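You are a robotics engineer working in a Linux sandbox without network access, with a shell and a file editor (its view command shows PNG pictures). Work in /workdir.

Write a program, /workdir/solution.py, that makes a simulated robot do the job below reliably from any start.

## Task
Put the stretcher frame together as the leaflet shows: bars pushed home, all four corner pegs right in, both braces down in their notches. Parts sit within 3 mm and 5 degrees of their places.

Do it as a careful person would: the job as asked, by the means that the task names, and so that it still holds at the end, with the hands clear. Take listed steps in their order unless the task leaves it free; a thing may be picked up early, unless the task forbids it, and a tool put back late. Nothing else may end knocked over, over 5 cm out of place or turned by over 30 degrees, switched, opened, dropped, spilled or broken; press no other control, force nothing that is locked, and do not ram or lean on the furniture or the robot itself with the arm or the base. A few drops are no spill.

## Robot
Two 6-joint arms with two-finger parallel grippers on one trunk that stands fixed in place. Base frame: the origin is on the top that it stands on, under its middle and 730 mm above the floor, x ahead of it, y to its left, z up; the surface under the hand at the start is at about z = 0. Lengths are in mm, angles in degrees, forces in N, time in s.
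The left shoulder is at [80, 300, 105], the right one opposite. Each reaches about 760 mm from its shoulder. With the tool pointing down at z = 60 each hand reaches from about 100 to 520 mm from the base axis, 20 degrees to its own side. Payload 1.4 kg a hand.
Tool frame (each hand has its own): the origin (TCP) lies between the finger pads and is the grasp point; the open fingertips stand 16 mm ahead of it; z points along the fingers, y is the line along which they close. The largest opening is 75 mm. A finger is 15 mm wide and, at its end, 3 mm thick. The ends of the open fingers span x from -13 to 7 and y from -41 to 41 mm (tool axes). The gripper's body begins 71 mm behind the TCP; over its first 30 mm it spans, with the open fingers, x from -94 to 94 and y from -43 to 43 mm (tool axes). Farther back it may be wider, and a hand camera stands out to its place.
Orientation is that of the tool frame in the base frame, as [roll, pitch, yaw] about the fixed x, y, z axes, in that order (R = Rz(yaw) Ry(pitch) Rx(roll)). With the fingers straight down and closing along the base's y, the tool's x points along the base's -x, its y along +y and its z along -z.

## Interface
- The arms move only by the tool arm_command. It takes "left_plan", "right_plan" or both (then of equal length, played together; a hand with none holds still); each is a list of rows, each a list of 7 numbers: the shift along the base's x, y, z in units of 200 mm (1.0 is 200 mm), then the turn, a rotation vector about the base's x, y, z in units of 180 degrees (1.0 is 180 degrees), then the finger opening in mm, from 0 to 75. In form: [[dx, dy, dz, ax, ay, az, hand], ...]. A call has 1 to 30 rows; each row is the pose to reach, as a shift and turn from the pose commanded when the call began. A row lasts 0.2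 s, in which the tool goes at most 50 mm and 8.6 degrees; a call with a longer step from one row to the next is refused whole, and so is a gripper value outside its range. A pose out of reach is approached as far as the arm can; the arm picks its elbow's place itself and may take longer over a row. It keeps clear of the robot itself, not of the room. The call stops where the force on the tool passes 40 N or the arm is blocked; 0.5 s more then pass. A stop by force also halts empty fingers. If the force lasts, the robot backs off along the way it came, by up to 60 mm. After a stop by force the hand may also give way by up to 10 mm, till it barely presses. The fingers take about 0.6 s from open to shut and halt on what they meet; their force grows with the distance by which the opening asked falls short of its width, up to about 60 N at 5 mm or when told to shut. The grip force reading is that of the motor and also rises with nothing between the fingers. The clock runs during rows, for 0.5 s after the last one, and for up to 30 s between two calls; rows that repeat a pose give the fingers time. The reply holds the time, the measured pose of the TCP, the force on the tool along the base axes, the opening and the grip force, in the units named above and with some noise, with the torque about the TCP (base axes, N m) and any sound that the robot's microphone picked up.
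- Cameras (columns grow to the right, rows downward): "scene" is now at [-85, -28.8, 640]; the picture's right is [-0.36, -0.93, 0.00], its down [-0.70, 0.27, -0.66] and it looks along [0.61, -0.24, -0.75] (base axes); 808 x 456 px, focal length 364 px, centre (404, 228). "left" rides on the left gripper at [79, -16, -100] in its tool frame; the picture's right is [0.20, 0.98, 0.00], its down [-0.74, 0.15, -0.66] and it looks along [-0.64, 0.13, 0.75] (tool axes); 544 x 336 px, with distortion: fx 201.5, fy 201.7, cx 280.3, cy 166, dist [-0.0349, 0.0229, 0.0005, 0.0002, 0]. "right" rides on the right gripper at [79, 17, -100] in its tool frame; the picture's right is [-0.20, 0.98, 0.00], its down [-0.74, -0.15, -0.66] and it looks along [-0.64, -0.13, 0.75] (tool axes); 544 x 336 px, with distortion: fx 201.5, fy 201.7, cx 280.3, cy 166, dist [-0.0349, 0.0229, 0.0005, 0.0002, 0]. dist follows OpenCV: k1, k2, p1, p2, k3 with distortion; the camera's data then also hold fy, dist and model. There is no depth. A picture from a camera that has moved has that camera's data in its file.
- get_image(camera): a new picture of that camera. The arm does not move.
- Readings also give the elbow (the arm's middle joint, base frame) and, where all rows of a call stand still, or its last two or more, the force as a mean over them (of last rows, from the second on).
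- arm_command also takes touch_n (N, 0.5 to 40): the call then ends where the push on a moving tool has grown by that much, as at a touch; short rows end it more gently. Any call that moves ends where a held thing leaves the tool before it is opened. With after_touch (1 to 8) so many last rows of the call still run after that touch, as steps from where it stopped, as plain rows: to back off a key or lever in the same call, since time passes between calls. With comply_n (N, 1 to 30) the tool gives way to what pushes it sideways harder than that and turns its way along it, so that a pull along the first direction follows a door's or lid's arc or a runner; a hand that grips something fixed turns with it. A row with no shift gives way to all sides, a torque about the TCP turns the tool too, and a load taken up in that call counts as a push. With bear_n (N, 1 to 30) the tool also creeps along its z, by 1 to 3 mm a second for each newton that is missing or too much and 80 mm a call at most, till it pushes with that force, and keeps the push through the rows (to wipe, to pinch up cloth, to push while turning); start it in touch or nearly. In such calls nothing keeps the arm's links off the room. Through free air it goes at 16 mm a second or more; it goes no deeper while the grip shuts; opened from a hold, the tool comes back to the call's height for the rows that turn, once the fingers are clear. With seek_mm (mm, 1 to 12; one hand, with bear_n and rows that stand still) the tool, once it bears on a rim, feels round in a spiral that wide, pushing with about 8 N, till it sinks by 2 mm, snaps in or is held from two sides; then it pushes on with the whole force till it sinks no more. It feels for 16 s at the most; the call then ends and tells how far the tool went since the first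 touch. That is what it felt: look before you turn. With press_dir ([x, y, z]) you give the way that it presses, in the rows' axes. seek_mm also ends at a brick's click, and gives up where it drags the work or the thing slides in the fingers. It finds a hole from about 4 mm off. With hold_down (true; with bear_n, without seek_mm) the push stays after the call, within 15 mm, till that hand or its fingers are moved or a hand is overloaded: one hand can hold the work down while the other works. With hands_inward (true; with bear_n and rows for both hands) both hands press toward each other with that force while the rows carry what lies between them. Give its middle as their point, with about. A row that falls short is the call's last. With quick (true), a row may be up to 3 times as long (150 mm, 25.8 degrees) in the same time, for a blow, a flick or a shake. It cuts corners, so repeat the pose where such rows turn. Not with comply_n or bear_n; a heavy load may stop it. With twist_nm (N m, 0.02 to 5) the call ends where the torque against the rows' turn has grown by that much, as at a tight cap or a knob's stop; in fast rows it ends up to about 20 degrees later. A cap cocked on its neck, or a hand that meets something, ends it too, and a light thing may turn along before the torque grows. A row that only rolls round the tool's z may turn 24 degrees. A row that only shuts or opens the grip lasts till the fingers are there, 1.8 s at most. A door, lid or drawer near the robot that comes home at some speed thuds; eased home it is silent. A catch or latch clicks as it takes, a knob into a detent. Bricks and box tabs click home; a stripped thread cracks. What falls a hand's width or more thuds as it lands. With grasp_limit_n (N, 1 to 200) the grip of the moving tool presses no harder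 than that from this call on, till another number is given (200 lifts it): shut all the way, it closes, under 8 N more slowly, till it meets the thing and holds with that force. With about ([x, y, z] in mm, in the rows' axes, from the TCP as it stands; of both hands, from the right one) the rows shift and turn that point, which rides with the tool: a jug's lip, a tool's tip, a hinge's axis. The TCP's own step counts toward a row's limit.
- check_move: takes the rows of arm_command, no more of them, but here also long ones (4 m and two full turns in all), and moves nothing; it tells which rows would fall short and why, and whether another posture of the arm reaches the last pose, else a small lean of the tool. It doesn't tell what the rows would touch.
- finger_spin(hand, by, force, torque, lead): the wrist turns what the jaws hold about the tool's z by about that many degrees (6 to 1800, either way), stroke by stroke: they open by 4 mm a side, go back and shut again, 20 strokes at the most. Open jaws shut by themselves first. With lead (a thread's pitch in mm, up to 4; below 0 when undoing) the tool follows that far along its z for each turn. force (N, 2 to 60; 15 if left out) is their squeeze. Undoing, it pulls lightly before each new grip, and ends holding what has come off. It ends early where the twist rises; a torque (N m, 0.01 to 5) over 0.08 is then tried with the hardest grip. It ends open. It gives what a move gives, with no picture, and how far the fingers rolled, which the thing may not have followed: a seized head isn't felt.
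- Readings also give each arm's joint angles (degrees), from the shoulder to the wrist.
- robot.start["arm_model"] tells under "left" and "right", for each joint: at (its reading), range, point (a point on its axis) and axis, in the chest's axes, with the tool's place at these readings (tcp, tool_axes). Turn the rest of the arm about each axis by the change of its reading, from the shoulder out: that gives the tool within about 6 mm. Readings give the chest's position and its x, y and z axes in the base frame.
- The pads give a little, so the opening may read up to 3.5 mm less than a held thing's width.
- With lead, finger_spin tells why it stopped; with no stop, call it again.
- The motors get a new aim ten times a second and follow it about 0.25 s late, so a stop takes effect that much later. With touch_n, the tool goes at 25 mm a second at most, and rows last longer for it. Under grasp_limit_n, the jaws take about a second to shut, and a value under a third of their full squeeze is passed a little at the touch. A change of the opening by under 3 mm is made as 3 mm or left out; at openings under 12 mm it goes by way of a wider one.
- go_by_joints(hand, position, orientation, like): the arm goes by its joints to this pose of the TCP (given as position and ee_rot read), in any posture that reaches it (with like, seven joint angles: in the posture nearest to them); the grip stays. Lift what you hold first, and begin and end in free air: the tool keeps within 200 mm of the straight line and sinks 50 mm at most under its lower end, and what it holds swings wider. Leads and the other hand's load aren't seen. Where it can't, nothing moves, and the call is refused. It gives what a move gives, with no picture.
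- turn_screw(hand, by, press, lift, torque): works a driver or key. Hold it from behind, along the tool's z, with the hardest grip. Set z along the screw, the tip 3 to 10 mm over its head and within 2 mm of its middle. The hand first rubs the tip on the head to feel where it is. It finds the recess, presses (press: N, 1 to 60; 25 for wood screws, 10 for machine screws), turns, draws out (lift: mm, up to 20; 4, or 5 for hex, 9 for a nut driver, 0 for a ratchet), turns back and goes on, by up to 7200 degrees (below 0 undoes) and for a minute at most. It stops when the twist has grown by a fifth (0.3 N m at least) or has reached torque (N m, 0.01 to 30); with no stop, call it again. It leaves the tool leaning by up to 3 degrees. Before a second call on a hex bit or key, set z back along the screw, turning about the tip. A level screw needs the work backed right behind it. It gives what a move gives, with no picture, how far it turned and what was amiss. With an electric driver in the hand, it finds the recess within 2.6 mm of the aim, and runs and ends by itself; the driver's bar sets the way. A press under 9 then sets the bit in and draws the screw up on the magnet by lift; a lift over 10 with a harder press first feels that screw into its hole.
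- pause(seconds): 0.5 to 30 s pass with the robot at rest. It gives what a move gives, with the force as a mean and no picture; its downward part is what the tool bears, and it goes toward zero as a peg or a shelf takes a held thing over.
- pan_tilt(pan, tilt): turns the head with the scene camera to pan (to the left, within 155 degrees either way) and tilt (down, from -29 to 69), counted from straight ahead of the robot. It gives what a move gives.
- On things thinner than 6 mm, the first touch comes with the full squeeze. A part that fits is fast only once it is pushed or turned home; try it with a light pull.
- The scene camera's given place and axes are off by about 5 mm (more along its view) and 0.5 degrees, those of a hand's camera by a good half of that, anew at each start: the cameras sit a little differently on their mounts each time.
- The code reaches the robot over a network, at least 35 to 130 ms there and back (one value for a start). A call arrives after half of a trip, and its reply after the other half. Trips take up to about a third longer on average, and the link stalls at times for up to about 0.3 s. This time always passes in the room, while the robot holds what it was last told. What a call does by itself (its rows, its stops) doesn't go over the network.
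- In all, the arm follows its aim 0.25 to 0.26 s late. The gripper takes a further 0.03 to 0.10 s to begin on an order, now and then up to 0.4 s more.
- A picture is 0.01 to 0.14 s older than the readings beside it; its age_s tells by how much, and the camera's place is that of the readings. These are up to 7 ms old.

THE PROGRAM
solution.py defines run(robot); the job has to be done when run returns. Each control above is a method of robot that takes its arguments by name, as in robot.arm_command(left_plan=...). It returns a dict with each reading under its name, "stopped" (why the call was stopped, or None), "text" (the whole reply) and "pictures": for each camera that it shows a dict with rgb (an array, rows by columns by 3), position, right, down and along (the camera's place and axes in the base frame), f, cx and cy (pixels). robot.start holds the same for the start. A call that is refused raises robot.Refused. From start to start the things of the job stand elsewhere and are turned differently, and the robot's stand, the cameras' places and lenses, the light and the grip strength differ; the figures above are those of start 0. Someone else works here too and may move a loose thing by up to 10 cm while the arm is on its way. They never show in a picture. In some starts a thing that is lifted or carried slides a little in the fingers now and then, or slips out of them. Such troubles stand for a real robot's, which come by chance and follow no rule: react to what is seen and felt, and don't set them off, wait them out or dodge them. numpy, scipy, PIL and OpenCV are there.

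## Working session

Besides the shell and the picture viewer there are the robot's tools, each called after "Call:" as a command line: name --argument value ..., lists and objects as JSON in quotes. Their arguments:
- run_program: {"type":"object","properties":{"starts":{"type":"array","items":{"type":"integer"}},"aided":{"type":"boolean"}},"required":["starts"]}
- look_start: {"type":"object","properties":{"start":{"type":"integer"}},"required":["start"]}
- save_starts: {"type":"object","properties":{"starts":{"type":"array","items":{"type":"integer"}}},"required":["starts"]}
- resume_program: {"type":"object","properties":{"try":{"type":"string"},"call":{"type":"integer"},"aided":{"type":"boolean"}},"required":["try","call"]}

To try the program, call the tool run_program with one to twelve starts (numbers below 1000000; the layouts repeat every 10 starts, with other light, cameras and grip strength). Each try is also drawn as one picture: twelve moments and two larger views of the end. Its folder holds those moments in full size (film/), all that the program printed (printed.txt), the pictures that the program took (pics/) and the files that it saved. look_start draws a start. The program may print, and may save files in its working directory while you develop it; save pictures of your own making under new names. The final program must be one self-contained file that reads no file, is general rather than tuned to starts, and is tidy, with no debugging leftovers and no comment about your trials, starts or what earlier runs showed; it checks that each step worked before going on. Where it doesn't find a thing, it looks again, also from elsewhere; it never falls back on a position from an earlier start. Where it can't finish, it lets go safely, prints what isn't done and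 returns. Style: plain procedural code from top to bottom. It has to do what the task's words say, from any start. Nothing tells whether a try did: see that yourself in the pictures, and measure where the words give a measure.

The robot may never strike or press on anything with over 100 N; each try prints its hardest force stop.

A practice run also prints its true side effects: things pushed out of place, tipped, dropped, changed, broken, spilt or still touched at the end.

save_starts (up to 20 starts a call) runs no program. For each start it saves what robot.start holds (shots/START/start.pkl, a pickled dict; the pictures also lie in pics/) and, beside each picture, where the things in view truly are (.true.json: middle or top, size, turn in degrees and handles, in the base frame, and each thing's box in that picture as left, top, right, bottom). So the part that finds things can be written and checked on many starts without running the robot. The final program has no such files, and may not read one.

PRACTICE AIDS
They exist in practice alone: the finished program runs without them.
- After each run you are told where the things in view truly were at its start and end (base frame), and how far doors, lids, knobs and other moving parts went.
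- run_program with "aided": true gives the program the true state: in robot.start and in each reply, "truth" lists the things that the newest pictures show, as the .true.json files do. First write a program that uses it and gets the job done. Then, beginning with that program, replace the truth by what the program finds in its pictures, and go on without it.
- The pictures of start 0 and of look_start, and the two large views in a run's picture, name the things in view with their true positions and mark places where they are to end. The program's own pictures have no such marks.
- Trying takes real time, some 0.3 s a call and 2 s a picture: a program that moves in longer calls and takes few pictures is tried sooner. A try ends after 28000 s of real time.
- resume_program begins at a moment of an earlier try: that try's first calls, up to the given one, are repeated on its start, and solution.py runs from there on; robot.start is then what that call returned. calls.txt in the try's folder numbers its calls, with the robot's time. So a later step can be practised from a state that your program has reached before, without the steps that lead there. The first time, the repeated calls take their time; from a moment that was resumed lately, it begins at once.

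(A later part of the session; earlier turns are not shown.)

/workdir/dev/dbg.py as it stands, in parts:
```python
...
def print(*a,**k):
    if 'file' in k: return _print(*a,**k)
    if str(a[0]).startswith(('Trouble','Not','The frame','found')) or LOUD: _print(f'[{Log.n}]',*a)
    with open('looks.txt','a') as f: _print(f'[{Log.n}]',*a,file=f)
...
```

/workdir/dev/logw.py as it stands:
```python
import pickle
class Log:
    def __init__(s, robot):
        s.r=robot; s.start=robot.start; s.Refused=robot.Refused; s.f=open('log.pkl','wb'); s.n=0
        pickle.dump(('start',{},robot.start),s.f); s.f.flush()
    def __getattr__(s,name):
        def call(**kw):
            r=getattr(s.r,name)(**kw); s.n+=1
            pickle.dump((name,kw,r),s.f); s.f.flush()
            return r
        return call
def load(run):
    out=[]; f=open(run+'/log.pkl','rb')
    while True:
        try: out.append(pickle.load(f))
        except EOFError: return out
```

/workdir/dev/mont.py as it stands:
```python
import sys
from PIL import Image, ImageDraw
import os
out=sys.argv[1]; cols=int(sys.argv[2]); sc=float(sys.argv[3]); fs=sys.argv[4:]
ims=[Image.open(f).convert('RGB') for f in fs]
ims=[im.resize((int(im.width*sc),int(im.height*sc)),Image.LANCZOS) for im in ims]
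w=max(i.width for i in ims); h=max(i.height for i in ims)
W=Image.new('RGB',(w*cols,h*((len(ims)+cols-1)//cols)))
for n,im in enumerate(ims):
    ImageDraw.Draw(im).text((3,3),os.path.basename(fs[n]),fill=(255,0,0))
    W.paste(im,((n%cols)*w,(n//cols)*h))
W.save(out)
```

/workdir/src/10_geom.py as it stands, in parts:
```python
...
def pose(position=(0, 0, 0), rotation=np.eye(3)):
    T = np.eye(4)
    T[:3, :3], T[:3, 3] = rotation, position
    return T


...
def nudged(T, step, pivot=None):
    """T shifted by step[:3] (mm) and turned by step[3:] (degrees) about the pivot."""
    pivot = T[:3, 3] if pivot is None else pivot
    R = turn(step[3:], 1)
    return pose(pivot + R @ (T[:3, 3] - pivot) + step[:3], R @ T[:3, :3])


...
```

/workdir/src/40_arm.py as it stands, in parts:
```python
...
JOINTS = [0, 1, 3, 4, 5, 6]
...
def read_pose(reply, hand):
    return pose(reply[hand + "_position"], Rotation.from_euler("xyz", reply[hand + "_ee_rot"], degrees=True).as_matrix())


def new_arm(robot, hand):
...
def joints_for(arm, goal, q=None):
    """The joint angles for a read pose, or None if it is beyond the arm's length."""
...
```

View /workdir/runs/047_start93/film.png

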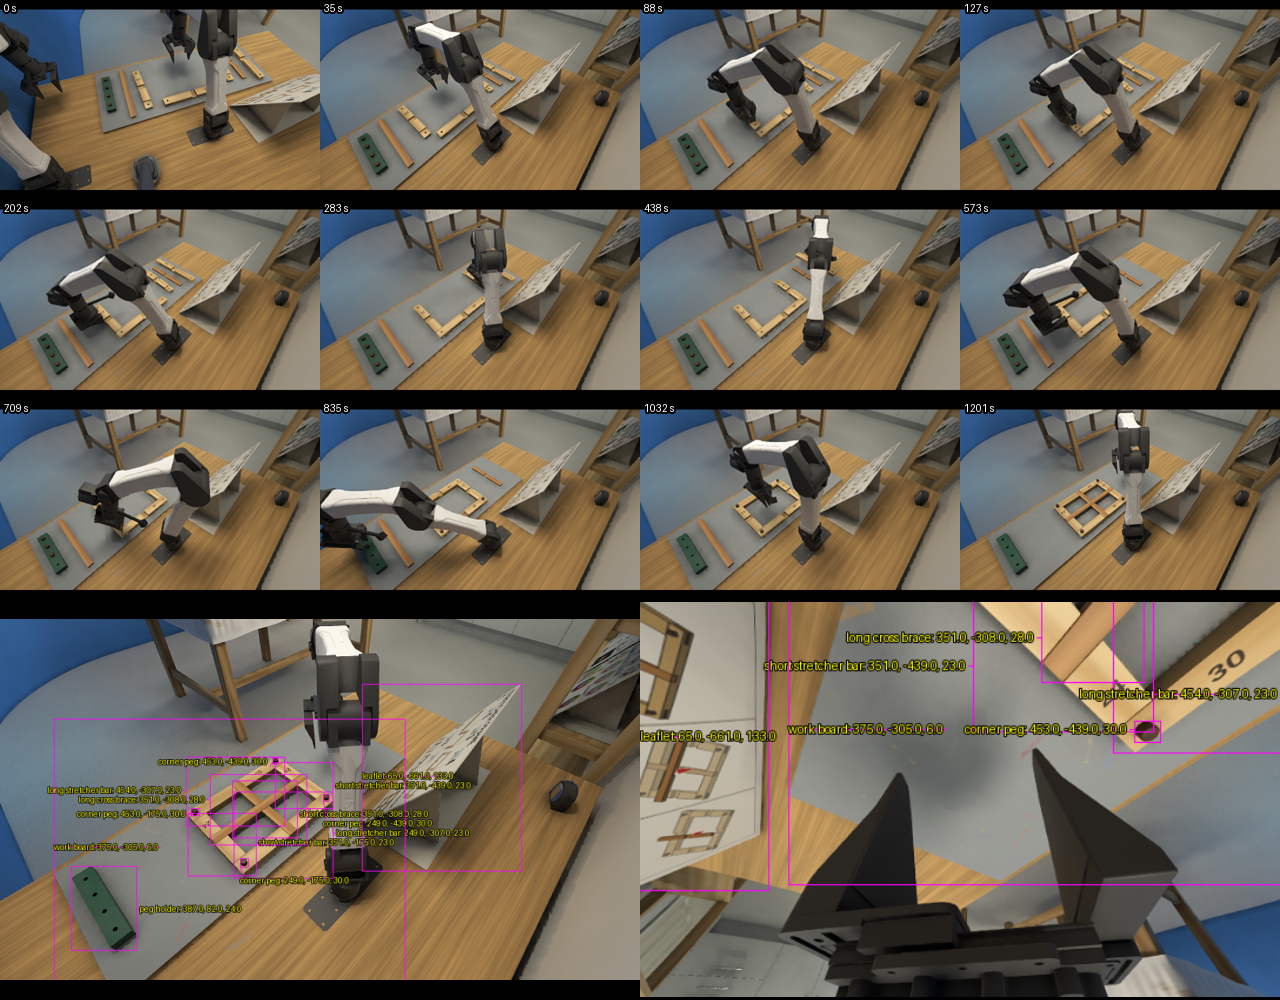

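```bash
cd /workdir && python3 dev/mont.py tmp/m.png 2 0.8 runs/047_start93/ov/0139.jpg runs/047_start93/ov/0143.jpg runs/047_start92/ov/0075.jpg runs/047_start92/ov/0087.jpg; cat > dev/t42.py <<'E'
import sys,time; sys.path.insert(0,'/workdir/dev')
from dv import *
run=sys.argv[1]; a,b=map(int,sys.argv[2:4])
L=load(run)
class R: start=L[0][2]
arm=new_arm(R,'right'); T=None
for i,(n,kw,r) in enumerate(L):
    if n=='go_by_joints':
        T=pose(kw['position'],Rotation.from_euler('xyz',kw['orientation'],degrees=True).as_matrix())
    elif n=='arm_command' and T is not None:
        T=nudged(T,np.array(kw['right_plan'][-1][:6])*(200,200,200,180,180,180))
    else:
        if a<=i<=b: print(i,n)
        continue
    if a<=i<=b:
        m=joints_for(arm,read_pose(r,'right'),np.array(r['right_joint angles'])[JOINTS]); q=joints_for(arm,T,m)
        print(i,len(kw.get('right_plan',[])),r['right_position'],r['right_ee_rot'],m,q-m,r['right_ft_force'])
E
python3 dev/t42.py runs/047_start92 232 261;  python3 dev/t42.py runs/047_start92 478 506
```

```text
232 2 [501.9, -279.0, 34.8] [178.8, 17.3, 88.7] [  3.71  39.84  70.07  70.39 107.33  94.87] [-0.19  0.17 -0.15  0.05 -0.11 -0.06] [-2.9, -0.5, -1.4]
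233 5 [501.9, -278.9, 34.9] [178.8, 17.3, 88.7] [  3.72  39.84  70.05  70.42 107.33  94.89] [-0.2   0.17 -0.13  0.02 -0.11 -0.07] [-3.2, -1.0, -0.7]
234 10 [502.6, -278.2, 77.9] [178.9, 17.3, 88.7] [  3.8   39.92  60.14  80.39 107.33  95.  ] [-0.28  1.16 -0.7   0.41 -0.7  -0.19] [-11.7, -1.4, -2.0]
235 get_image
236 19 [531.3, -309.4, 62.6] [177.4, 6.4, 179.1] [-2.   57.95 31.79 83.91 87.28 -1.1 ] [-0.45  1.58 -1.5   1.07 -0.58 -0.97] [-12.9, 0.8, -3.5]
237 get_image
238 6 [532.5, -309.6, 52.9] [177.4, 6.5, 179.2] [-2.02 57.12 35.63 80.81 87.26 -1.21] [-0.45 -2.56  1.19 -0.73 -0.57 -0.89] [9.0, 0.0, 1.3]
239 5 [527.9, -310.9, 58.3] [177.4, 5.7, 179.4] [-2.17 57.09 34.49 82.79 87.24 -1.57] [-0.5  -2.53  2.32 -1.03 -0.55 -0.66] [-3.9, 1.4, -2.9]
240 5 [524.6, -311.6, 51.3] [177.6, 4.7, 178.9] [-2.22 56.76 36.83 81.76 87.51 -1.12] [-0.45 -2.2   1.15 -1.07  0.8   0.57] [15.1, -0.2, 3.1]
241 5 [535.3, -313.0, 57.2] [178.1, 7.6, 178.9] [-2.19 56.58 35.56 80.29 87.95 -1.08] [-0.48 -2.03 -0.52 -0.75  0.48  0.53] [-1.6, 0.0, -3.3]
242 5 [535.7, -312.2, 57.2] [177.6, 7.7, 178.8] [-2.26 56.57 35.6  80.18 87.46 -1.06] [-0.41 -2.01  1.46 -0.63 -0.58  0.5 ] [10.7, 0.5, 1.7]
243 5 [526.2, -310.9, 47.2] [177.2, 4.9, 178.7] [-2.28 56.77 37.74 80.64 87.11 -0.98] [-0.39 -2.21  0.36  0.47 -0.48  0.43] [3.1, 0.8, -1.1]
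244 get_image
245 6 [529.8, -310.3, 53.7] [177.9, 6.3, 179.4] [-1.93 56.18 37.22 80.35 87.75 -1.33] [ 0.22 -1.63 -2.35  1.2   0.62 -0.79] [1.0, -0.4, -3.7]
246 5 [535.9, -309.1, 60.5] [177.5, 8.1, 179.4] [-1.92 56.1  35.7  80.16 87.31 -1.31] [ 0.21 -1.54 -0.85 -0.61 -0.51 -0.81] [-2.0, -0.5, -3.5]
247 5 [531.5, -309.1, 48.5] [177.5, 6.3, 179.4] [-1.92 56.6  37.64 79.52 87.35 -1.32] [ 0.21 -2.04  0.15 -0.18 -0.55 -0.8 ] [13.1, -1.3, 2.1]
248 5 [535.2, -309.0, 61.2] [177.6, 7.9, 179.5] [-1.87 56.27 35.22 80.66 87.41 -1.36] [ 0.16 -1.71 -0.1   0.57 -0.61 -0.76] [10.0, -0.6, 2.3]
249 5 [529.0, -308.6, 49.3] [177.5, 6.1, 179.5] [-1.86 55.81 38.95 79.2  87.35 -1.36] [ 0.16 -1.25 -1.56  0.59 -0.55 -0.75] [12.0, -1.4, 0.4]
250 5 [528.9, -308.4, 49.5] [177.5, 6.1, 179.5] [-1.84 55.77 38.98 79.21 87.36 -1.34] [ 0.13 -1.21 -2.09  1.   -0.55 -0.78] [6.6, -1.4, -1.4]
251 get_image
252 5 [531.1, -308.6, 51.3] [177.4, 6.1, 179.3] [-1.9  57.09 36.08 80.78 87.27 -1.2 ] [ 0.19  1.56 -1.35  0.81 -0.47  0.81] [-13.7, 0.4, -3.4]
253 5 [531.8, -308.2, 53.8] [177.4, 6.3, 179.3] [-1.85 57.28 35.13 81.34 87.27 -1.15] [ 0.15  1.37 -0.8   0.44 -0.47  0.77] [-14.1, 0.0, -2.5]
254 get_image
255 5 [528.9, -307.8, 43.4] [177.4, 4.9, 179.1] [-1.82 57.85 36.56 80.73 87.32 -0.92] [ 0.11  0.8  -0.64  0.2  -0.52  0.54] [-2.1, -0.8, -0.6]
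256 5 [531.8, -309.3, 56.2] [177.8, 6.3, 179.3] [-1.85 57.58 33.99 82.18 87.67 -1.14] [ 0.14  1.07 -0.63  0.39  0.65 -0.76] [-12.3, 0.5, -2.5]
257 5 [529.1, -309.1, 41.1] [177.8, 4.8, 179.4] [-1.82 58.02 36.76 80.46 87.7  -1.22] [ 0.11  0.63 -1.62  0.87  0.71 -0.77] [6.9, -0.7, 2.7]
258 5 [532.4, -309.2, 54.5] [177.9, 6.4, 179.5] [-1.79 57.48 34.56 81.61 87.75 -1.28] [ 0.08  1.16 -1.44  1.13  0.72 -0.7 ] [-4.2, 0.8, -1.0]
259 5 [528.2, -309.4, 42.4] [177.9, 4.7, 179.4] [-1.82 57.87 36.76 80.72 87.8  -1.22] [ 0.11  0.78 -1.43  0.48  0.73 -0.77] [5.6, -0.7, 1.0]
260 get_image
261 6 [527.5, -309.7, 55.8] [178.0, 4.7, 179.4] [-1.82 59.07 31.35 84.91 87.9  -1.22] [ 0.12  2.71 -3.43  2.07  0.63 -0.76] [-9.0, -0.1, -1.4]
478 6 [409.5, 77.0, 64.2] [177.2, 20.5, -134.5] [46.28 49.34 48.16 61.97 87.47  0.73] [ 0.37 -2.26  0.6  -0.47  0.57 -0.63] [6.8, 6.1, 1.3]
479 get_image
480 6 [409.1, 77.4, 57.8] [177.1, 20.4, -134.2] [46.31 49.29 49.69 60.6  87.27  0.47] [ 0.35 -2.49  1.29 -1.01 -0.88 -0.37] [9.8, 10.3, 2.8]
481 5 [405.0, 76.6, 57.2] [176.3, 20.0, -134.3] [46.32 48.65 50.94 60.37 86.51  0.58] [ 0.34 -1.84  0.03  1.04 -0.5   0.98] [10.5, 9.9, 0.9]
482 5 [408.7, 78.3, 57.6] [176.7, 20.9, -134.8] [46.3  48.61 51.07 59.37 87.09  1.03] [ 0.36 -1.8  -0.09 -0.22  0.77  0.8 ] [10.5, 9.3, 1.9]
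483 5 [409.1, 77.7, 57.6] [177.0, 20.9, -134.7] [46.32 48.56 51.14 59.35 87.36  0.95] [ 0.34 -1.75 -0.16  0.91  0.68 -0.69] [6.5, 5.2, -0.2]
484 5 [409.0, 77.1, 57.6] [177.3, 20.8, -134.3] [46.36 48.56 51.11 59.5  87.53  0.62] [ 0.29 -1.75 -0.14  1.09  0.5  -0.61] [7.6, 8.0, 1.5]
485 5 [405.7, 74.7, 57.2] [177.0, 19.9, -134.2] [46.34 48.49 51.19 60.4  87.18  0.51] [ 0.32 -1.68 -0.21  0.43 -0.56 -0.5 ] [4.5, 3.5, -0.9]
486 get_image
487 5 [408.6, 74.9, 56.9] [176.6, 20.1, -134.9] [46.   48.9  50.57 60.38 86.91  0.85] [-0.27  1.65 -1.04  0.44 -0.54  0.84] [-9.1, -9.7, -4.0]
488 5 [410.5, 75.6, 57.2] [176.8, 20.3, -135.1] [45.98 49.25 49.9  60.5  87.17  1.01] [-0.24  1.3  -0.38 -0.99  0.8   0.68] [-8.1, -7.8, -2.8]
489 5 [411.1, 75.1, 57.2] [177.1, 20.4, -135.0] [45.98 49.12 50.13 60.3  87.44  0.92] [-0.25  1.43 -0.6  -0.8   0.66 -0.7 ] [-5.4, -4.1, -0.7]
490 5 [410.7, 75.6, 57.2] [176.9, 20.4, -134.5] [45.97 49.19 50.01 60.37 87.06  0.44] [-0.24  1.36 -0.49 -0.87 -0.52 -0.49] [-7.4, -5.7, -0.3]
491 5 [411.5, 77.1, 57.4] [176.6, 20.7, -134.8] [45.94 49.3  49.83 60.13 86.86  0.69] [-0.21  1.25 -0.3  -0.62 -0.42  0.85] [-4.1, -3.2, -0.1]
492 5 [411.3, 77.3, 57.2] [176.5, 20.7, -135.1] [45.95 49.27 49.93 60.03 86.87  0.98] [-0.22  1.28 -0.41  1.19 -0.43  0.66] [-2.7, -3.1, 0.1]
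493 get_image
494 5 [408.1, 73.6, 56.2] [176.6, 19.6, -135.0] [45.94 49.18 50.15 61.02 86.91  0.88] [-0.21  1.37 -0.62  0.79 -0.47 -0.74] [-7.0, -5.3, -1.4]
495 5 [409.4, 74.4, 56.3] [176.8, 19.9, -134.4] [45.95 49.31 49.93 60.84 86.92  0.32] [-0.22  1.25 -0.41 -1.03 -0.47 -0.5 ] [-5.9, -5.5, -1.3]
496 5 [411.6, 77.1, 56.9] [176.5, 20.7, -134.8] [45.9  49.32 49.92 60.02 86.74  0.65] [-0.16  1.24 -0.4  -0.54 -0.3   0.81] [-9.4, -9.6, -3.0]
497 5 [410.3, 75.8, 56.9] [176.5, 20.2, -135.0] [45.9  49.4  49.68 60.66 86.81  0.85] [-0.17  1.15 -0.16  0.45 -0.37  0.61] [-5.6, -5.3, -0.5]
498 5 [410.3, 75.8, 56.8] [176.5, 20.2, -134.8] [45.9  49.42 49.68 60.66 86.74  0.65] [-0.17  1.13 -0.15  0.58 -0.3  -0.52] [-4.5, -4.7, -0.8]
499 get_image
500 5 [410.4, 75.8, 56.8] [176.5, 20.2, -134.8] [45.89 49.44 49.63 60.68 86.74  0.65] [-0.16  1.11 -0.11  0.69 -0.29 -0.61] [-0.3, -0.2, 0.6]
501 5 [410.3, 75.7, 56.7] [176.5, 20.2, -134.8] [45.89 49.39 49.75 60.62 86.74  0.65] [-0.16  1.16 -0.23  0.92 -0.29 -0.71] [-1.2, -0.9, 1.0]
502 5 [407.7, 72.5, 55.4] [176.7, 19.3, -134.4] [45.9  49.28 50.09 61.31 86.8   0.28] [-0.17  1.27 -0.56  0.35 -0.36 -0.44] [-10.4, -9.7, -4.0]
503 5 [408.8, 74.1, 56.1] [176.6, 19.6, -134.7] [45.91 49.51 49.57 61.28 86.8   0.58] [-0.18  1.04 -0.04 -1.46 -0.36  0.87] [-8.0, -6.9, -2.1]
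504 5 [412.9, 78.6, 57.3] [176.5, 21.1, -135.1] [45.92 49.41 49.75 59.69 86.87  0.95] [-0.19  1.15 -0.22 -0.37 -0.42  0.63] [0.2, 0.1, 1.8]
505 get_image
506 7 [412.1, 77.7, 77.2] [176.4, 20.9, -135.0] [45.88 50.28 43.58 65.19 86.71  0.82] [-0.15  1.78 -1.8   1.25 -0.27  0.76] [-10.1, -10.1, -4.0]
```

View /workdir/tmp/m.png

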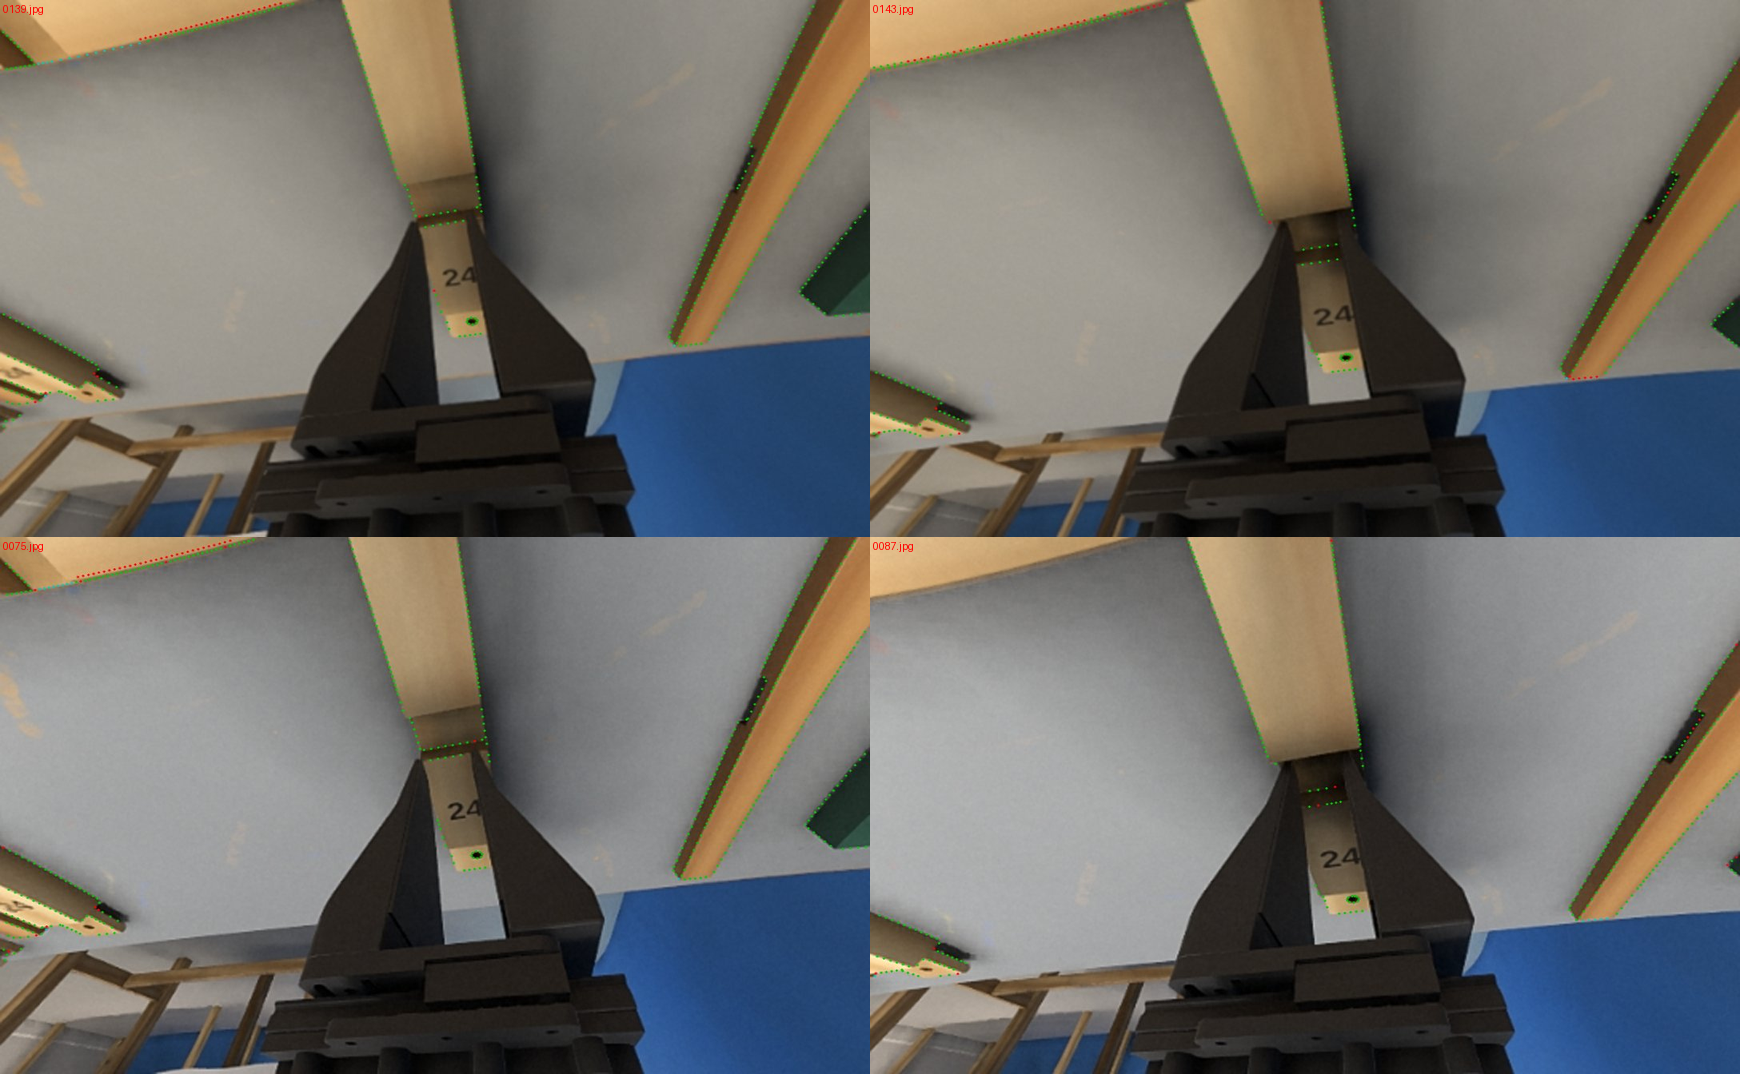

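```bash
cd /workdir; ls; cat mk mkfinal mkr; wc -l src/*
```

```text
bak
dev
mk
mkfinal
mkr
pics
runs
shots
solution.py
src
start0
tmp
#!/bin/bash
cd /workdir; cat src/[0-9]*.py dev/dbg.py dev/$1.py > solution.py; python3 -m py_compile solution.py; rm -rf __pycache__
#!/bin/bash
cd /workdir; cat src/[0-9]*.py | grep -v -E '^\s*(DEBUG|view\.debug)' > solution.py; python3 -m py_compile solution.py; rm -rf __pycache__; grep -n -i debug solution.py; wc -l solution.py
#!/bin/bash
# mkr driver run call
cd /workdir; cat src/[0-9]*.py dev/dbg.py dev/$1.py | sed "s#__CK__#/workdir/runs/$2/ck_$3.pkl#" > solution.py; python3 -m py_compile solution.py; rm -rf __pycache__
   71 src/10_geom.py
   81 src/20_models.py
  238 src/30_vision.py
   52 src/35_fingers.py
  263 src/40_arm.py
  146 src/45_search.py
  166 src/50_look.py
  286 src/60_hand.py
  523 src/70_job.py
  141 src/80_run.py
 1967 total
```

```bash
cd /workdir; cat src/10_geom.py src/20_models.py src/30_vision.py
```

```text
from contextlib import suppress
from dataclasses import dataclass, replace
from types import SimpleNamespace

import cv2
import numpy as np
from scipy.spatial.transform import Rotation

X, Y, Z = np.eye(3)


# ---------------------------------------------------------------- poses

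def pose(position=(0, 0, 0), rotation=np.eye(3)):
    T = np.eye(4)
    T[:3, :3], T[:3, 3] = rotation, position
    return T


def turn(axis, degrees):
    return cv2.Rodrigues(np.radians(degrees) * np.asarray(axis, float))[0]


def rotvec(R):
    """The rotation vector of R, in degrees."""
    return np.degrees(Rotation.from_matrix(R).as_rotvec())


def inverse(T):
    return pose(-T[:3, :3].T @ T[:3, 3], T[:3, :3].T)


def place_of(T, points):
    return np.asarray(points, float) @ T[:3, :3].T + T[:3, 3]


def nudged(T, step, pivot=None):
    """T shifted by step[:3] (mm) and turned by step[3:] (degrees) about the pivot."""
    pivot = T[:3, 3] if pivot is None else pivot
    R = turn(step[3:], 1)
    return pose(pivot + R @ (T[:3, 3] - pivot) + step[:3], R @ T[:3, :3])


def lifted(T, mm):
    return pose(mm * Z) @ T


def gap(goal, T):
    """The step that takes T to goal."""
    return np.r_[goal[:3, 3] - T[:3, 3], rotvec(goal[:3, :3] @ T[:3, :3].T)]


def yaw_of(T):
    return np.degrees(np.arctan2(T[1, 0], T[0, 0]))


def wrap(angle, period=360):
    return (angle + period / 2) % period - period / 2


def flat_pose(x, y, z, yaw):
    return pose((x, y, z), turn(Z, yaw))


def norm(v):
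    return float(np.linalg.norm(v))


def unit(v):
    return v / np.linalg.norm(v, axis=-1, keepdims=True)



# ---------------------------------------------------------------- the parts' shapes
# A part's own frame: x along it, z up from its underside (a peg's: from under its head).

BOARD_TOP, BAR_TOP, BAR_HALF, NOTCH_HALF, NOTCH_FLOOR = 12., 20.5, 17.9, 12.55, 9.5
LONG_HOLE, SHORT_HOLE = 132., 102.
BRACE_TOP, BRACE_HALF, BRACE_SEAT, LAP_HALF, LAP_FLOOR = 10.3, 11.9, 10., 12.6, 4.9
HOLDER_TOP, HEAD_TOP, HEAD_RADIUS, PEG_TIP = 22.5, 11.8, 7.3, np.array([0, 0, -19.3])
SIZES = {"board": (880, 350, BOARD_TOP), "long bar": (300, 36, BAR_TOP), "short bar": (240, 36, BAR_TOP), "long brace": (299, 24, BRACE_TOP),
         "short brace": (238, 24, BRACE_TOP), "holder": (200, 40, HOLDER_TOP), "peg": (15, 15, HEAD_TOP)}

# Rough colours, as [log brightness, log red/blue, log green/red].
WOOD, BRACE, GREY = np.array([.15, .45, -.16]), np.array([-.05, .68, -.29]), np.array([0., 0, 0])
GREEN, BROWN, TABLE = np.array([-.85, -.2, .35]), np.array([-1.15, .46, -.29]), np.array([-.1, .66, -.23])
SHADE = np.array([-.65, .05, -.02])


def segment(a, b, spacing=1.0):
    """Points along an edge, as rows of [place, step to the next, number]."""
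    a, b = np.array(a, float), np.array(b, float)
    n = max(1, round(norm(b - a) / spacing) - 1)
    t = np.arange(1, n + 1)[:, None] / (n + 1)
    return np.c_[a + t * (b - a), np.tile((b - a) / (n + 1), (n, 1)), np.arange(n) - n // 2]


def circle(x, z, radius, n=32):
    a = np.arange(n) * 2 * np.pi / n
    c, s, zero = radius * np.cos(a), radius * np.sin(a), np.zeros(n)
    return np.c_[x + c, s, z + zero, -s * 2 * np.pi / n, c * 2 * np.pi / n, zero, np.arange(n) * 2]


def extruded(half_outline, half_width, spacing=1.0):
    """The edges of a part whose side view is this outline and its mirror image."""
    outline = list(half_outline) + [(-x, z) for x, z in reversed(half_outline)]
    edges = []
    for (x0, z0), (x1, z1) in zip(outline, outline[1:] + outline[:1]):
        edges.append(segment((x0, -half_width, z0), (x0, half_width, z0), spacing))
        edges += [segment((x0, y, z0), (x1, y, z1), spacing) for y in (-half_width, half_width)]
    return edges


def shape(colour, side, edges, slabs=(), holes=(), rods=(), slot=None):
    """slabs: (x0, x1, half width, z0, z1), mirrored in x, as is the shaded slot; holes: (x, z, radius); rods: (radius, z0, z1)."""
    boxes = np.array([[(a, -y, z0), (b, y, z1)] for x0, x1, y, z0, z1 in slabs
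                      for a, b in (((x0, x1), (-x1, -x0)) if x0 else ((-x1, x1),))])
    edges = edges + [circle(*hole) for hole in holes] + [circle(0, z, r) for r, z0, z1 in rods for z in (z0, z1)]
    return SimpleNamespace(colour=colour, side=side, edges=np.vstack(edges), boxes=boxes, holes=holes, rods=rods, slot=slot)


def long_bar_shape(end=150, slot=114, low=7.1, high=14):
    outline = [(end, 0), (end, low), (slot, low), (slot, high), (end, high), (end, BAR_TOP), (NOTCH_HALF, BAR_TOP), (NOTCH_HALF, NOTCH_FLOOR)]
    slabs = [(0, end, BAR_HALF, 0, low), (0, slot, BAR_HALF, low, NOTCH_FLOOR), (NOTCH_HALF, slot, BAR_HALF, NOTCH_FLOOR, high),
             (NOTCH_HALF, end, BAR_HALF, high, BAR_TOP)]
    return shape(WOOD, WOOD + SHADE, extruded(outline, BAR_HALF), slabs, [(x, BAR_TOP, 4.05) for x in (-LONG_HOLE, LONG_HOLE)],
                 slot=(slot - .1, end - .01, BAR_HALF - .01, low - .01, high + .01))


def short_bar_shape(shoulder=84, taper=115.8, tip=119.8, low=6.9, high=13.5, half=17.8):
    edges = extruded([(shoulder, 0), (shoulder, BAR_TOP), (NOTCH_HALF, BAR_TOP), (NOTCH_HALF, NOTCH_FLOOR)], BAR_HALF)
    for s in (-1, 1):
        edges += [segment((s * tip, 3 - half, z), (s * tip, half - 3, z)) for z in (low + 1.5, high - 1.4)]
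        for z in (low, high):
            edges.append(segment((s * shoulder, -half, z), (s * shoulder, half, z)))
            edges += [segment((s * shoulder, y, z), (s * taper, y, z)) for y in (-half, half)]
    slabs = [(0, shoulder, BAR_HALF, 0, NOTCH_FLOOR), (NOTCH_HALF, shoulder, BAR_HALF, NOTCH_FLOOR, BAR_TOP),
             (shoulder, taper, half, low, high), (shoulder, tip, half - 3, low + 1.5, high - 1.4)]
    return shape(WOOD, WOOD + SHADE, edges, slabs, [(x, high, 3.8) for x in (-SHORT_HOLE, SHORT_HOLE)])


SHAPES = {
    "board": shape(GREY, TABLE + SHADE, extruded([(440, 0), (440, BOARD_TOP)], 175, 2), [(0, 440, 175, 0, BOARD_TOP)]),
    "long bar": long_bar_shape(),
    "short bar": short_bar_shape(),
    "short brace": shape(BRACE, BRACE + SHADE, extruded([(119.2, 0), (119.2, BRACE_TOP), (LAP_HALF, BRACE_TOP), (LAP_HALF, LAP_FLOOR)], BRACE_HALF),
                         [(0, 119.2, BRACE_HALF, 0, LAP_FLOOR), (LAP_HALF, 119.2, BRACE_HALF, LAP_FLOOR, BRACE_TOP)]),
    "long brace": shape(BRACE, BRACE + SHADE, extruded([(LAP_HALF, LAP_FLOOR), (LAP_HALF, 0), (149.5, 0), (149.5, BRACE_TOP)], BRACE_HALF),
                        [(LAP_HALF, 149.5, BRACE_HALF, 0, LAP_FLOOR), (0, 149.5, BRACE_HALF, LAP_FLOOR, BRACE_TOP)]),
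    "holder": shape(GREEN, GREEN, extruded([(100.3, 0), (100.3, HOLDER_TOP)], 20), [(0, 100.3, 20, 0, HOLDER_TOP)]),
    "peg": shape(BROWN, BROWN, [], rods=[(HEAD_RADIUS, .2, HEAD_TOP - .5), (3.5, -16.3, .2), (1.9, PEG_TIP[2], -16.3)]),
}

# ---------------------------------------------------------------- fitting the shapes to a picture

COLOUR_SPREAD, DARK_SPREAD = np.array([.45, .1, .07]), np.array([.3, .35, .15])  # a dark thing's tint changes with the light on it
GAMMA = 1.5


def camera_pose(picture):
    axes = np.c_[picture["right"], picture["down"], picture["along"]]
    return pose(picture["position"], Rotation.from_matrix(axes).as_matrix())


def make_view(picture, camera):
    rgb = picture["rgb"].astype(np.float32)
    r, g, b = np.log(np.moveaxis(rgb, 2, 0) + 8)
    return SimpleNamespace(rgb=rgb, light=(rgb / 255) ** GAMMA, tone=np.dstack([(r + g + b) / 3, r - b, g - r]), camera=camera, hidden=np.zeros(r.shape, np.uint8),
                           f=np.array([picture["f"], picture.get("fy", picture["f"])]), centre=np.array([picture["cx"], picture["cy"]]),
                           dist=np.array(picture.get("dist", np.zeros(5)), float))


def project(view, points):
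    """Pixels of points that are given in the camera's frame."""
    x, y = (points[:, :2] / np.maximum(points[:, 2:], 1)).T
    k1, k2, p1, p2, k3 = view.dist
    r2 = np.minimum(x * x + y * y, 6)
    k = 1 + r2 * (k1 + r2 * (k2 + r2 * k3))
    return view.centre + view.f * np.c_[x * k + 2 * p1 * x * y + p2 * (r2 + 2 * x * x), y * k + 2 * p2 * x * y + p1 * (r2 + 2 * y * y)]


def pixels_of(view, points):
    return project(view, place_of(inverse(view.camera), points))


def in_sight(view, pixels, border=2):
    h, w = view.hidden.shape
    u, v = np.round(np.clip(pixels, -1e4, 1e4)).astype(int).T
    inside = (u >= border) & (u < w - border) & (v >= border) & (v < h - border)
    return inside & (view.hidden[v.clip(0, h - 1), u.clip(0, w - 1)] == 0)


def cast(parts, origin, rays):
    """How far each ray goes (in ray lengths), and the colour that it should meet there: none behind the board, the first of the parts."""
    depth = origin[2] / np.maximum(-rays[:, 2], 1e-6)
    ground = place_of(inverse(parts[0].pose), origin + depth[:, None] * rays)
    colour = np.where(((ground[:, 1] < -165) | (np.abs(ground[:, 0]) > 560))[:, None], np.nan, TABLE)
    for part in parts:
        form, back = SHAPES[part.kind], inverse(part.pose)
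        o, d = place_of(back, origin), rays @ back[:3, :3].T + 1e-12
        up = part.pose[2, :3]
        for low, high in form.boxes:
            a, b = (low - o) / d, (high - o) / d
            enter = np.minimum(a, b)
            t = enter.max(1)
            hit = np.flatnonzero((t < np.maximum(a, b).min(1)) & (t > 0) & (t < depth))
            depth[hit] = t[hit]
            colour[hit] = np.where(np.abs(up[enter[hit].argmax(1)])[:, None] > .7, form.colour, form.side)
            p = o + t[hit, None] * d[hit]
            for x, z, radius in form.holes:
                colour[hit[(np.hypot(p[:, 0] - x, p[:, 1]) < radius) & (np.abs(p[:, 2] - z) < .01)]] = form.colour + 2 * SHADE
            if form.slot:
                x0, x1, y, z0, z1 = form.slot
                colour[hit[((np.abs(p) > (x0, -1, z0)) & (np.abs(p) < (x1, y, z1))).all(1)]] = form.colour + 2 * SHADE
        for radius, z0, z1 in form.rods:
            a, b = (d[:, :2] ** 2).sum(1), d[:, :2] @ o[:2]
            root = np.sqrt(np.maximum(b * b - a * (o[:2] @ o[:2] - radius ** 2), 0))
            ends = (np.array([[z0], [z1]]) - o[2]) / d[:, 2]
            t = np.maximum((-b - root) / a, ends.min(0))
            hit = np.flatnonzero((t < np.minimum((-b + root) / a, ends.max(0))) & (t > 0) & (t < depth))
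            depth[hit] = t[hit]
            colour[hit] = np.where((t == ends.min(0))[hit, None], form.colour, form.side)
    return depth, colour


def outline_of(part, eye):
    """A part's edge points in its own frame; a rod's flanks depend on where it is seen from."""
    form = SHAPES[part.kind]
    flank = unit(np.cross(Z, place_of(inverse(part.pose), eye)) + 1e-9)
    return np.vstack([form.edges] + [segment(s * r * flank + z0 * Z, s * r * flank + z1 * Z)
                                     for r, z0, z1 in form.rods for s in (-1, 1)])


def thin_out(view, points, steps, numbers, spacing):
    """Of edge points in the camera's frame, those in sight about `spacing` pixels apart; with their pixels and normals."""
    pixels = project(view, points)
    along = project(view, points + steps) - pixels
    length = np.linalg.norm(along, axis=1) + 1e-6
    every = 2 ** np.round(np.log2(spacing / length)).clip(0, 6)
    keep = np.flatnonzero((points[:, 2] > 20) & (numbers % every == 0) & in_sight(view, pixels))
    return keep, pixels[keep], along[keep, ::-1] * (1, -1) / length[keep, None]


def edge_samples(view, parts, spacing, outlines_only, ignored):
    """The edge points that should show in the picture, and the change of colour to expect across each."""
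    eye, back = view.camera[:3, 3], inverse(view.camera)
    rows = [outline_of(part, eye) for part in parts]
    owner = np.concatenate([np.full(len(r), i) for i, r in enumerate(rows)])
    points = np.vstack([place_of(back @ part.pose, r[:, :3]) for part, r in zip(parts, rows)])
    steps = np.vstack([r[:, 3:6] @ (back @ part.pose)[:3, :3].T for part, r in zip(parts, rows)])
    rows = np.vstack(rows)
    keep, pixels, normals = thin_out(view, points, steps, rows[:, 6], spacing)
    points, owner, crosswise = points[keep], owner[keep], np.abs(unit(rows[keep, 3:6])[:, 0]) < .8
    across = np.c_[normals / view.f, np.zeros(len(keep))]
    rays = np.vstack([points / points[:, 2:] + k * across for k in (0, -.6, .6, -2.2, 2.2, -8, 8)])
    depth, colour = cast(parts, eye, rays @ view.camera[:3, :3].T)
    colour = colour.reshape(7, -1, 3)
    change = colour[4] - colour[3] if outlines_only else colour[2] - colour[1]
    tinted = np.linalg.norm((change / COLOUR_SPREAD)[:, 1:], axis=1) > 2.5
    lone = (colour[1] == colour[3]).all(1) & (colour[2] == colour[4]).all(1)
    usable = (depth[:len(keep)] > points[:, 2] - 1) & (np.linalg.norm((colour[2] - colour[1]) / COLOUR_SPREAD, axis=1) > .8)
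    usable &= np.array([part not in ignored for part in parts])[owner] & (tinted | lone & (not outlines_only))
    wooden_top, board = (colour[..., :2] > (-.2, .3)).all(2), (colour == GREY).all(2)
    usable &= ~(wooden_top[3] & wooden_top[4] | (board[3:5] & wooden_top[5:]).any(0))  # a narrow gap's far side would be taken for the edge
    dark = np.array([part.kind == "peg" for part in parts])[owner[usable], None]
    probe = change[usable] / np.where(dark, DARK_SPREAD, COLOUR_SPREAD * (1e3 if outlines_only else 1, 1, 1)) ** 2
    return SimpleNamespace(points=points[usable], owner=owner[usable], pixels=pixels[usable], normals=normals[usable], crosswise=crosswise[usable],
                           weight=np.where(lone, 1, .15)[usable], probe=probe / (probe * change[usable]).sum(1, keepdims=True))


def profiles(image, samples, offsets):
    """The picture's values along each sample's normal, smoothed along the edge."""
    line = samples.pixels[:, None] + offsets[None, :, None] * samples.normals[:, None]
    along = (samples.normals[:, ::-1] * (1, -1))[:, None]
    return sum(cv2.remap(image, (line + k * along).astype(np.float32), None, cv2.INTER_LINEAR, borderMode=cv2.BORDER_REPLICATE)
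               for k in (-1, 0, 1)) / 3


def edge_candidates(view, samples, reach, count):
    """Up to `count` offsets (pixels) along each normal at which the expected edge may lie, and how well each matches."""
    step, rows = .5, np.arange(len(samples.pixels))[:, None]
    offsets = np.arange(-reach - 3, reach + 3.1, step)
    tone = np.einsum("nkc,nc->nk", profiles(view.tone, samples, offsets), samples.probe)
    rise = tone[:, 6:] - tone[:, :-6]
    middle = offsets[3:-3]
    free = in_sight(view, (samples.pixels[:, None] + middle[None, :, None] * samples.normals[:, None]).reshape(-1, 2))
    peaks = np.where((rise >= np.roll(rise, 1, 1)) & (rise > np.roll(rise, -1, 1)) & free.reshape(rise.shape), rise, 0)[:, 3:-3]
    best = np.argsort(-peaks, axis=1)[:, :count]
    match = np.clip((peaks[rows, best] - .12) / .35, 0, 1)
    rgb = profiles(view.light, samples, offsets)
    slope = rgb[:, 2:] - rgb[:, :-2]
    at = best + 6
    way = rgb[rows, at + 4] - rgb[rows, at - 4]
    near = at[..., None] + np.arange(-4, 5)
    steep = np.einsum("nckd,ncd->nck", slope[rows[..., None], near - 1], way)
    steep = np.maximum(steep - .4 * steep[..., 2:-2].max(2, keepdims=True), 0) * np.hanning(13)[2:-2] + 1e-12
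    return (steep * offsets[near]).sum(2) / steep.sum(2), match


def pixel_motion(view, samples, pivots):
    """How far each sample moves along its normal per mm and per degree of a motion about its pivot."""
    p, n = samples.points, samples.normals * view.f
    pull = np.c_[n, -(n * p[:, :2]).sum(1) / p[:, 2]] / p[:, 2:] @ view.camera[:3, :3].T
    return np.c_[pull, np.radians(np.cross(place_of(view.camera, p) - pivots, pull))]


def settle(motion, offsets, match, weight, information, pull, step, widths, noise):
    """The step that draws the samples to their candidates, as the window about each narrows."""
    for width in widths:
        likeness = match * np.exp(-.5 * ((offsets - (motion @ step)[:, None]) / width) ** 2)
        total = likeness.sum(1) + 1e-9
        w = weight * total / (total + .25) / max(noise, width) ** 2
        normal = information + motion.T @ (motion * w[:, None])
        step = np.linalg.solve(normal, pull + motion.T @ (w * (likeness * offsets).sum(1) / total))
    return step, normal


def agreement(motion, offsets, match, steps, width):
    shifts = (steps @ motion.T).astype(np.float32)
    return (match * np.maximum(1 - ((offsets - shifts[..., None]) / (2 * width)) ** 2, 0)).max(-1)


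def fit(view, parts, camera_spread, pivot, wide=True, ignored=()):
    """Moves the camera and the parts, each within its spread, till their edges lie on the picture's.

    A part with `held` set rides with the camera. Leaves in each part how many edge points were in sight and what share matched."""
    n, random = len(parts), np.random.default_rng(0)
    prior = np.zeros((6 * n + 6, 6 * n + 6))
    for i, spread in enumerate([part.spread for part in parts] + [camera_spread]):
        prior[6 * i:6 * i + 6, 6 * i:6 * i + 6] = np.linalg.inv(spread)
    moved = np.zeros(6 * n + 6)
    normal = prior
    for part in parts:
        part.seen, part.share = 0, 0.
    for spacing, reach, widths in [(12, 36, (4, 3, 2, 2))][:wide] + [(7, 9, (4, 3, 2.5, 2, 1.5, 1)), (4, 3, (1.5, 1, .8, .6, .6))]:
        samples = edge_samples(view, parts, spacing, reach > 20, ignored)
        if len(samples.owner) < 10:
            break
        offsets, match = edge_candidates(view, samples, reach, 4 if reach > 20 else 2)
        motion = np.zeros((len(offsets), n + 1, 6))
        centres = np.array([part.pose[:3, 3] for part in parts])
        motion[np.arange(len(offsets)), samples.owner] = pixel_motion(view, samples, centres[samples.owner])
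        loose = np.array([not part.held for part in parts])[samples.owner]
        motion[:, n] = -pixel_motion(view, samples, pivot) * loose[:, None]
        motion = motion.reshape(len(offsets), -1)
        starts = [np.zeros(6 * n + 6)]
        if reach > 20:
            tries = random.multivariate_normal(np.zeros(len(prior)), np.linalg.inv(prior), 600, method="cholesky")
            tries *= random.uniform(.2, 1.2, (600, 1))
            starts += list(tries[np.argsort(-agreement(motion, offsets, match, tries, 4).sum(1))[:7]])
        results = [settle(motion, offsets, match, samples.weight if reach < 20 else 1, prior, -prior @ moved, s, widths, .7) for s in starts]
        step, normal = max(results, key=lambda r: agreement(motion, offsets, match, r[0], 1.5).sum() - .5 * r[0] @ prior @ r[0])
        moved += step
        for i, part in enumerate(parts):
            part.pose = nudged(part.pose, step[6 * i:6 * i + 6])
            if part.held:
                part.pose = nudged(part.pose, step[-6:], pivot)
        view.camera = nudged(view.camera, step[-6:], pivot)
        good = agreement(motion, offsets, match, step, .6) > .3
        for i, part in enumerate(parts):
            weight = samples.weight * (samples.owner == i)
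            across = weight * samples.crosswise
            part.seen, part.share = weight.sum(), min(weight @ good / max(weight.sum(), 1), (across @ good + 4) / (across.sum() + 4) + .2)
        view.debug = (samples, offsets, match, motion, step, good)
    spread = np.linalg.inv(normal)
    for i, part in enumerate(parts):
        part.spread = spread[6 * i:6 * i + 6, 6 * i:6 * i + 6]
    return spread[-6:, -6:]


def spread_of(*sigmas):
    return np.diag(np.square(np.maximum(sigmas, 1e-3)))


def lying(mm, degrees):
    return spread_of(mm, mm, 0, 0, 0, degrees)


@dataclass(eq=False)
class Part:
    kind: str
    pose: np.ndarray
    spread: np.ndarray
    home: np.ndarray = None  # its pose in the finished frame
    seat: tuple = None  # the part that it sits in, and its pose there
    held: bool = False
    lost: bool = False
    false_alarms: int = 0  # how often it seemed lost and was found in its old place
    seen: float = 0
    share: float = 0
```

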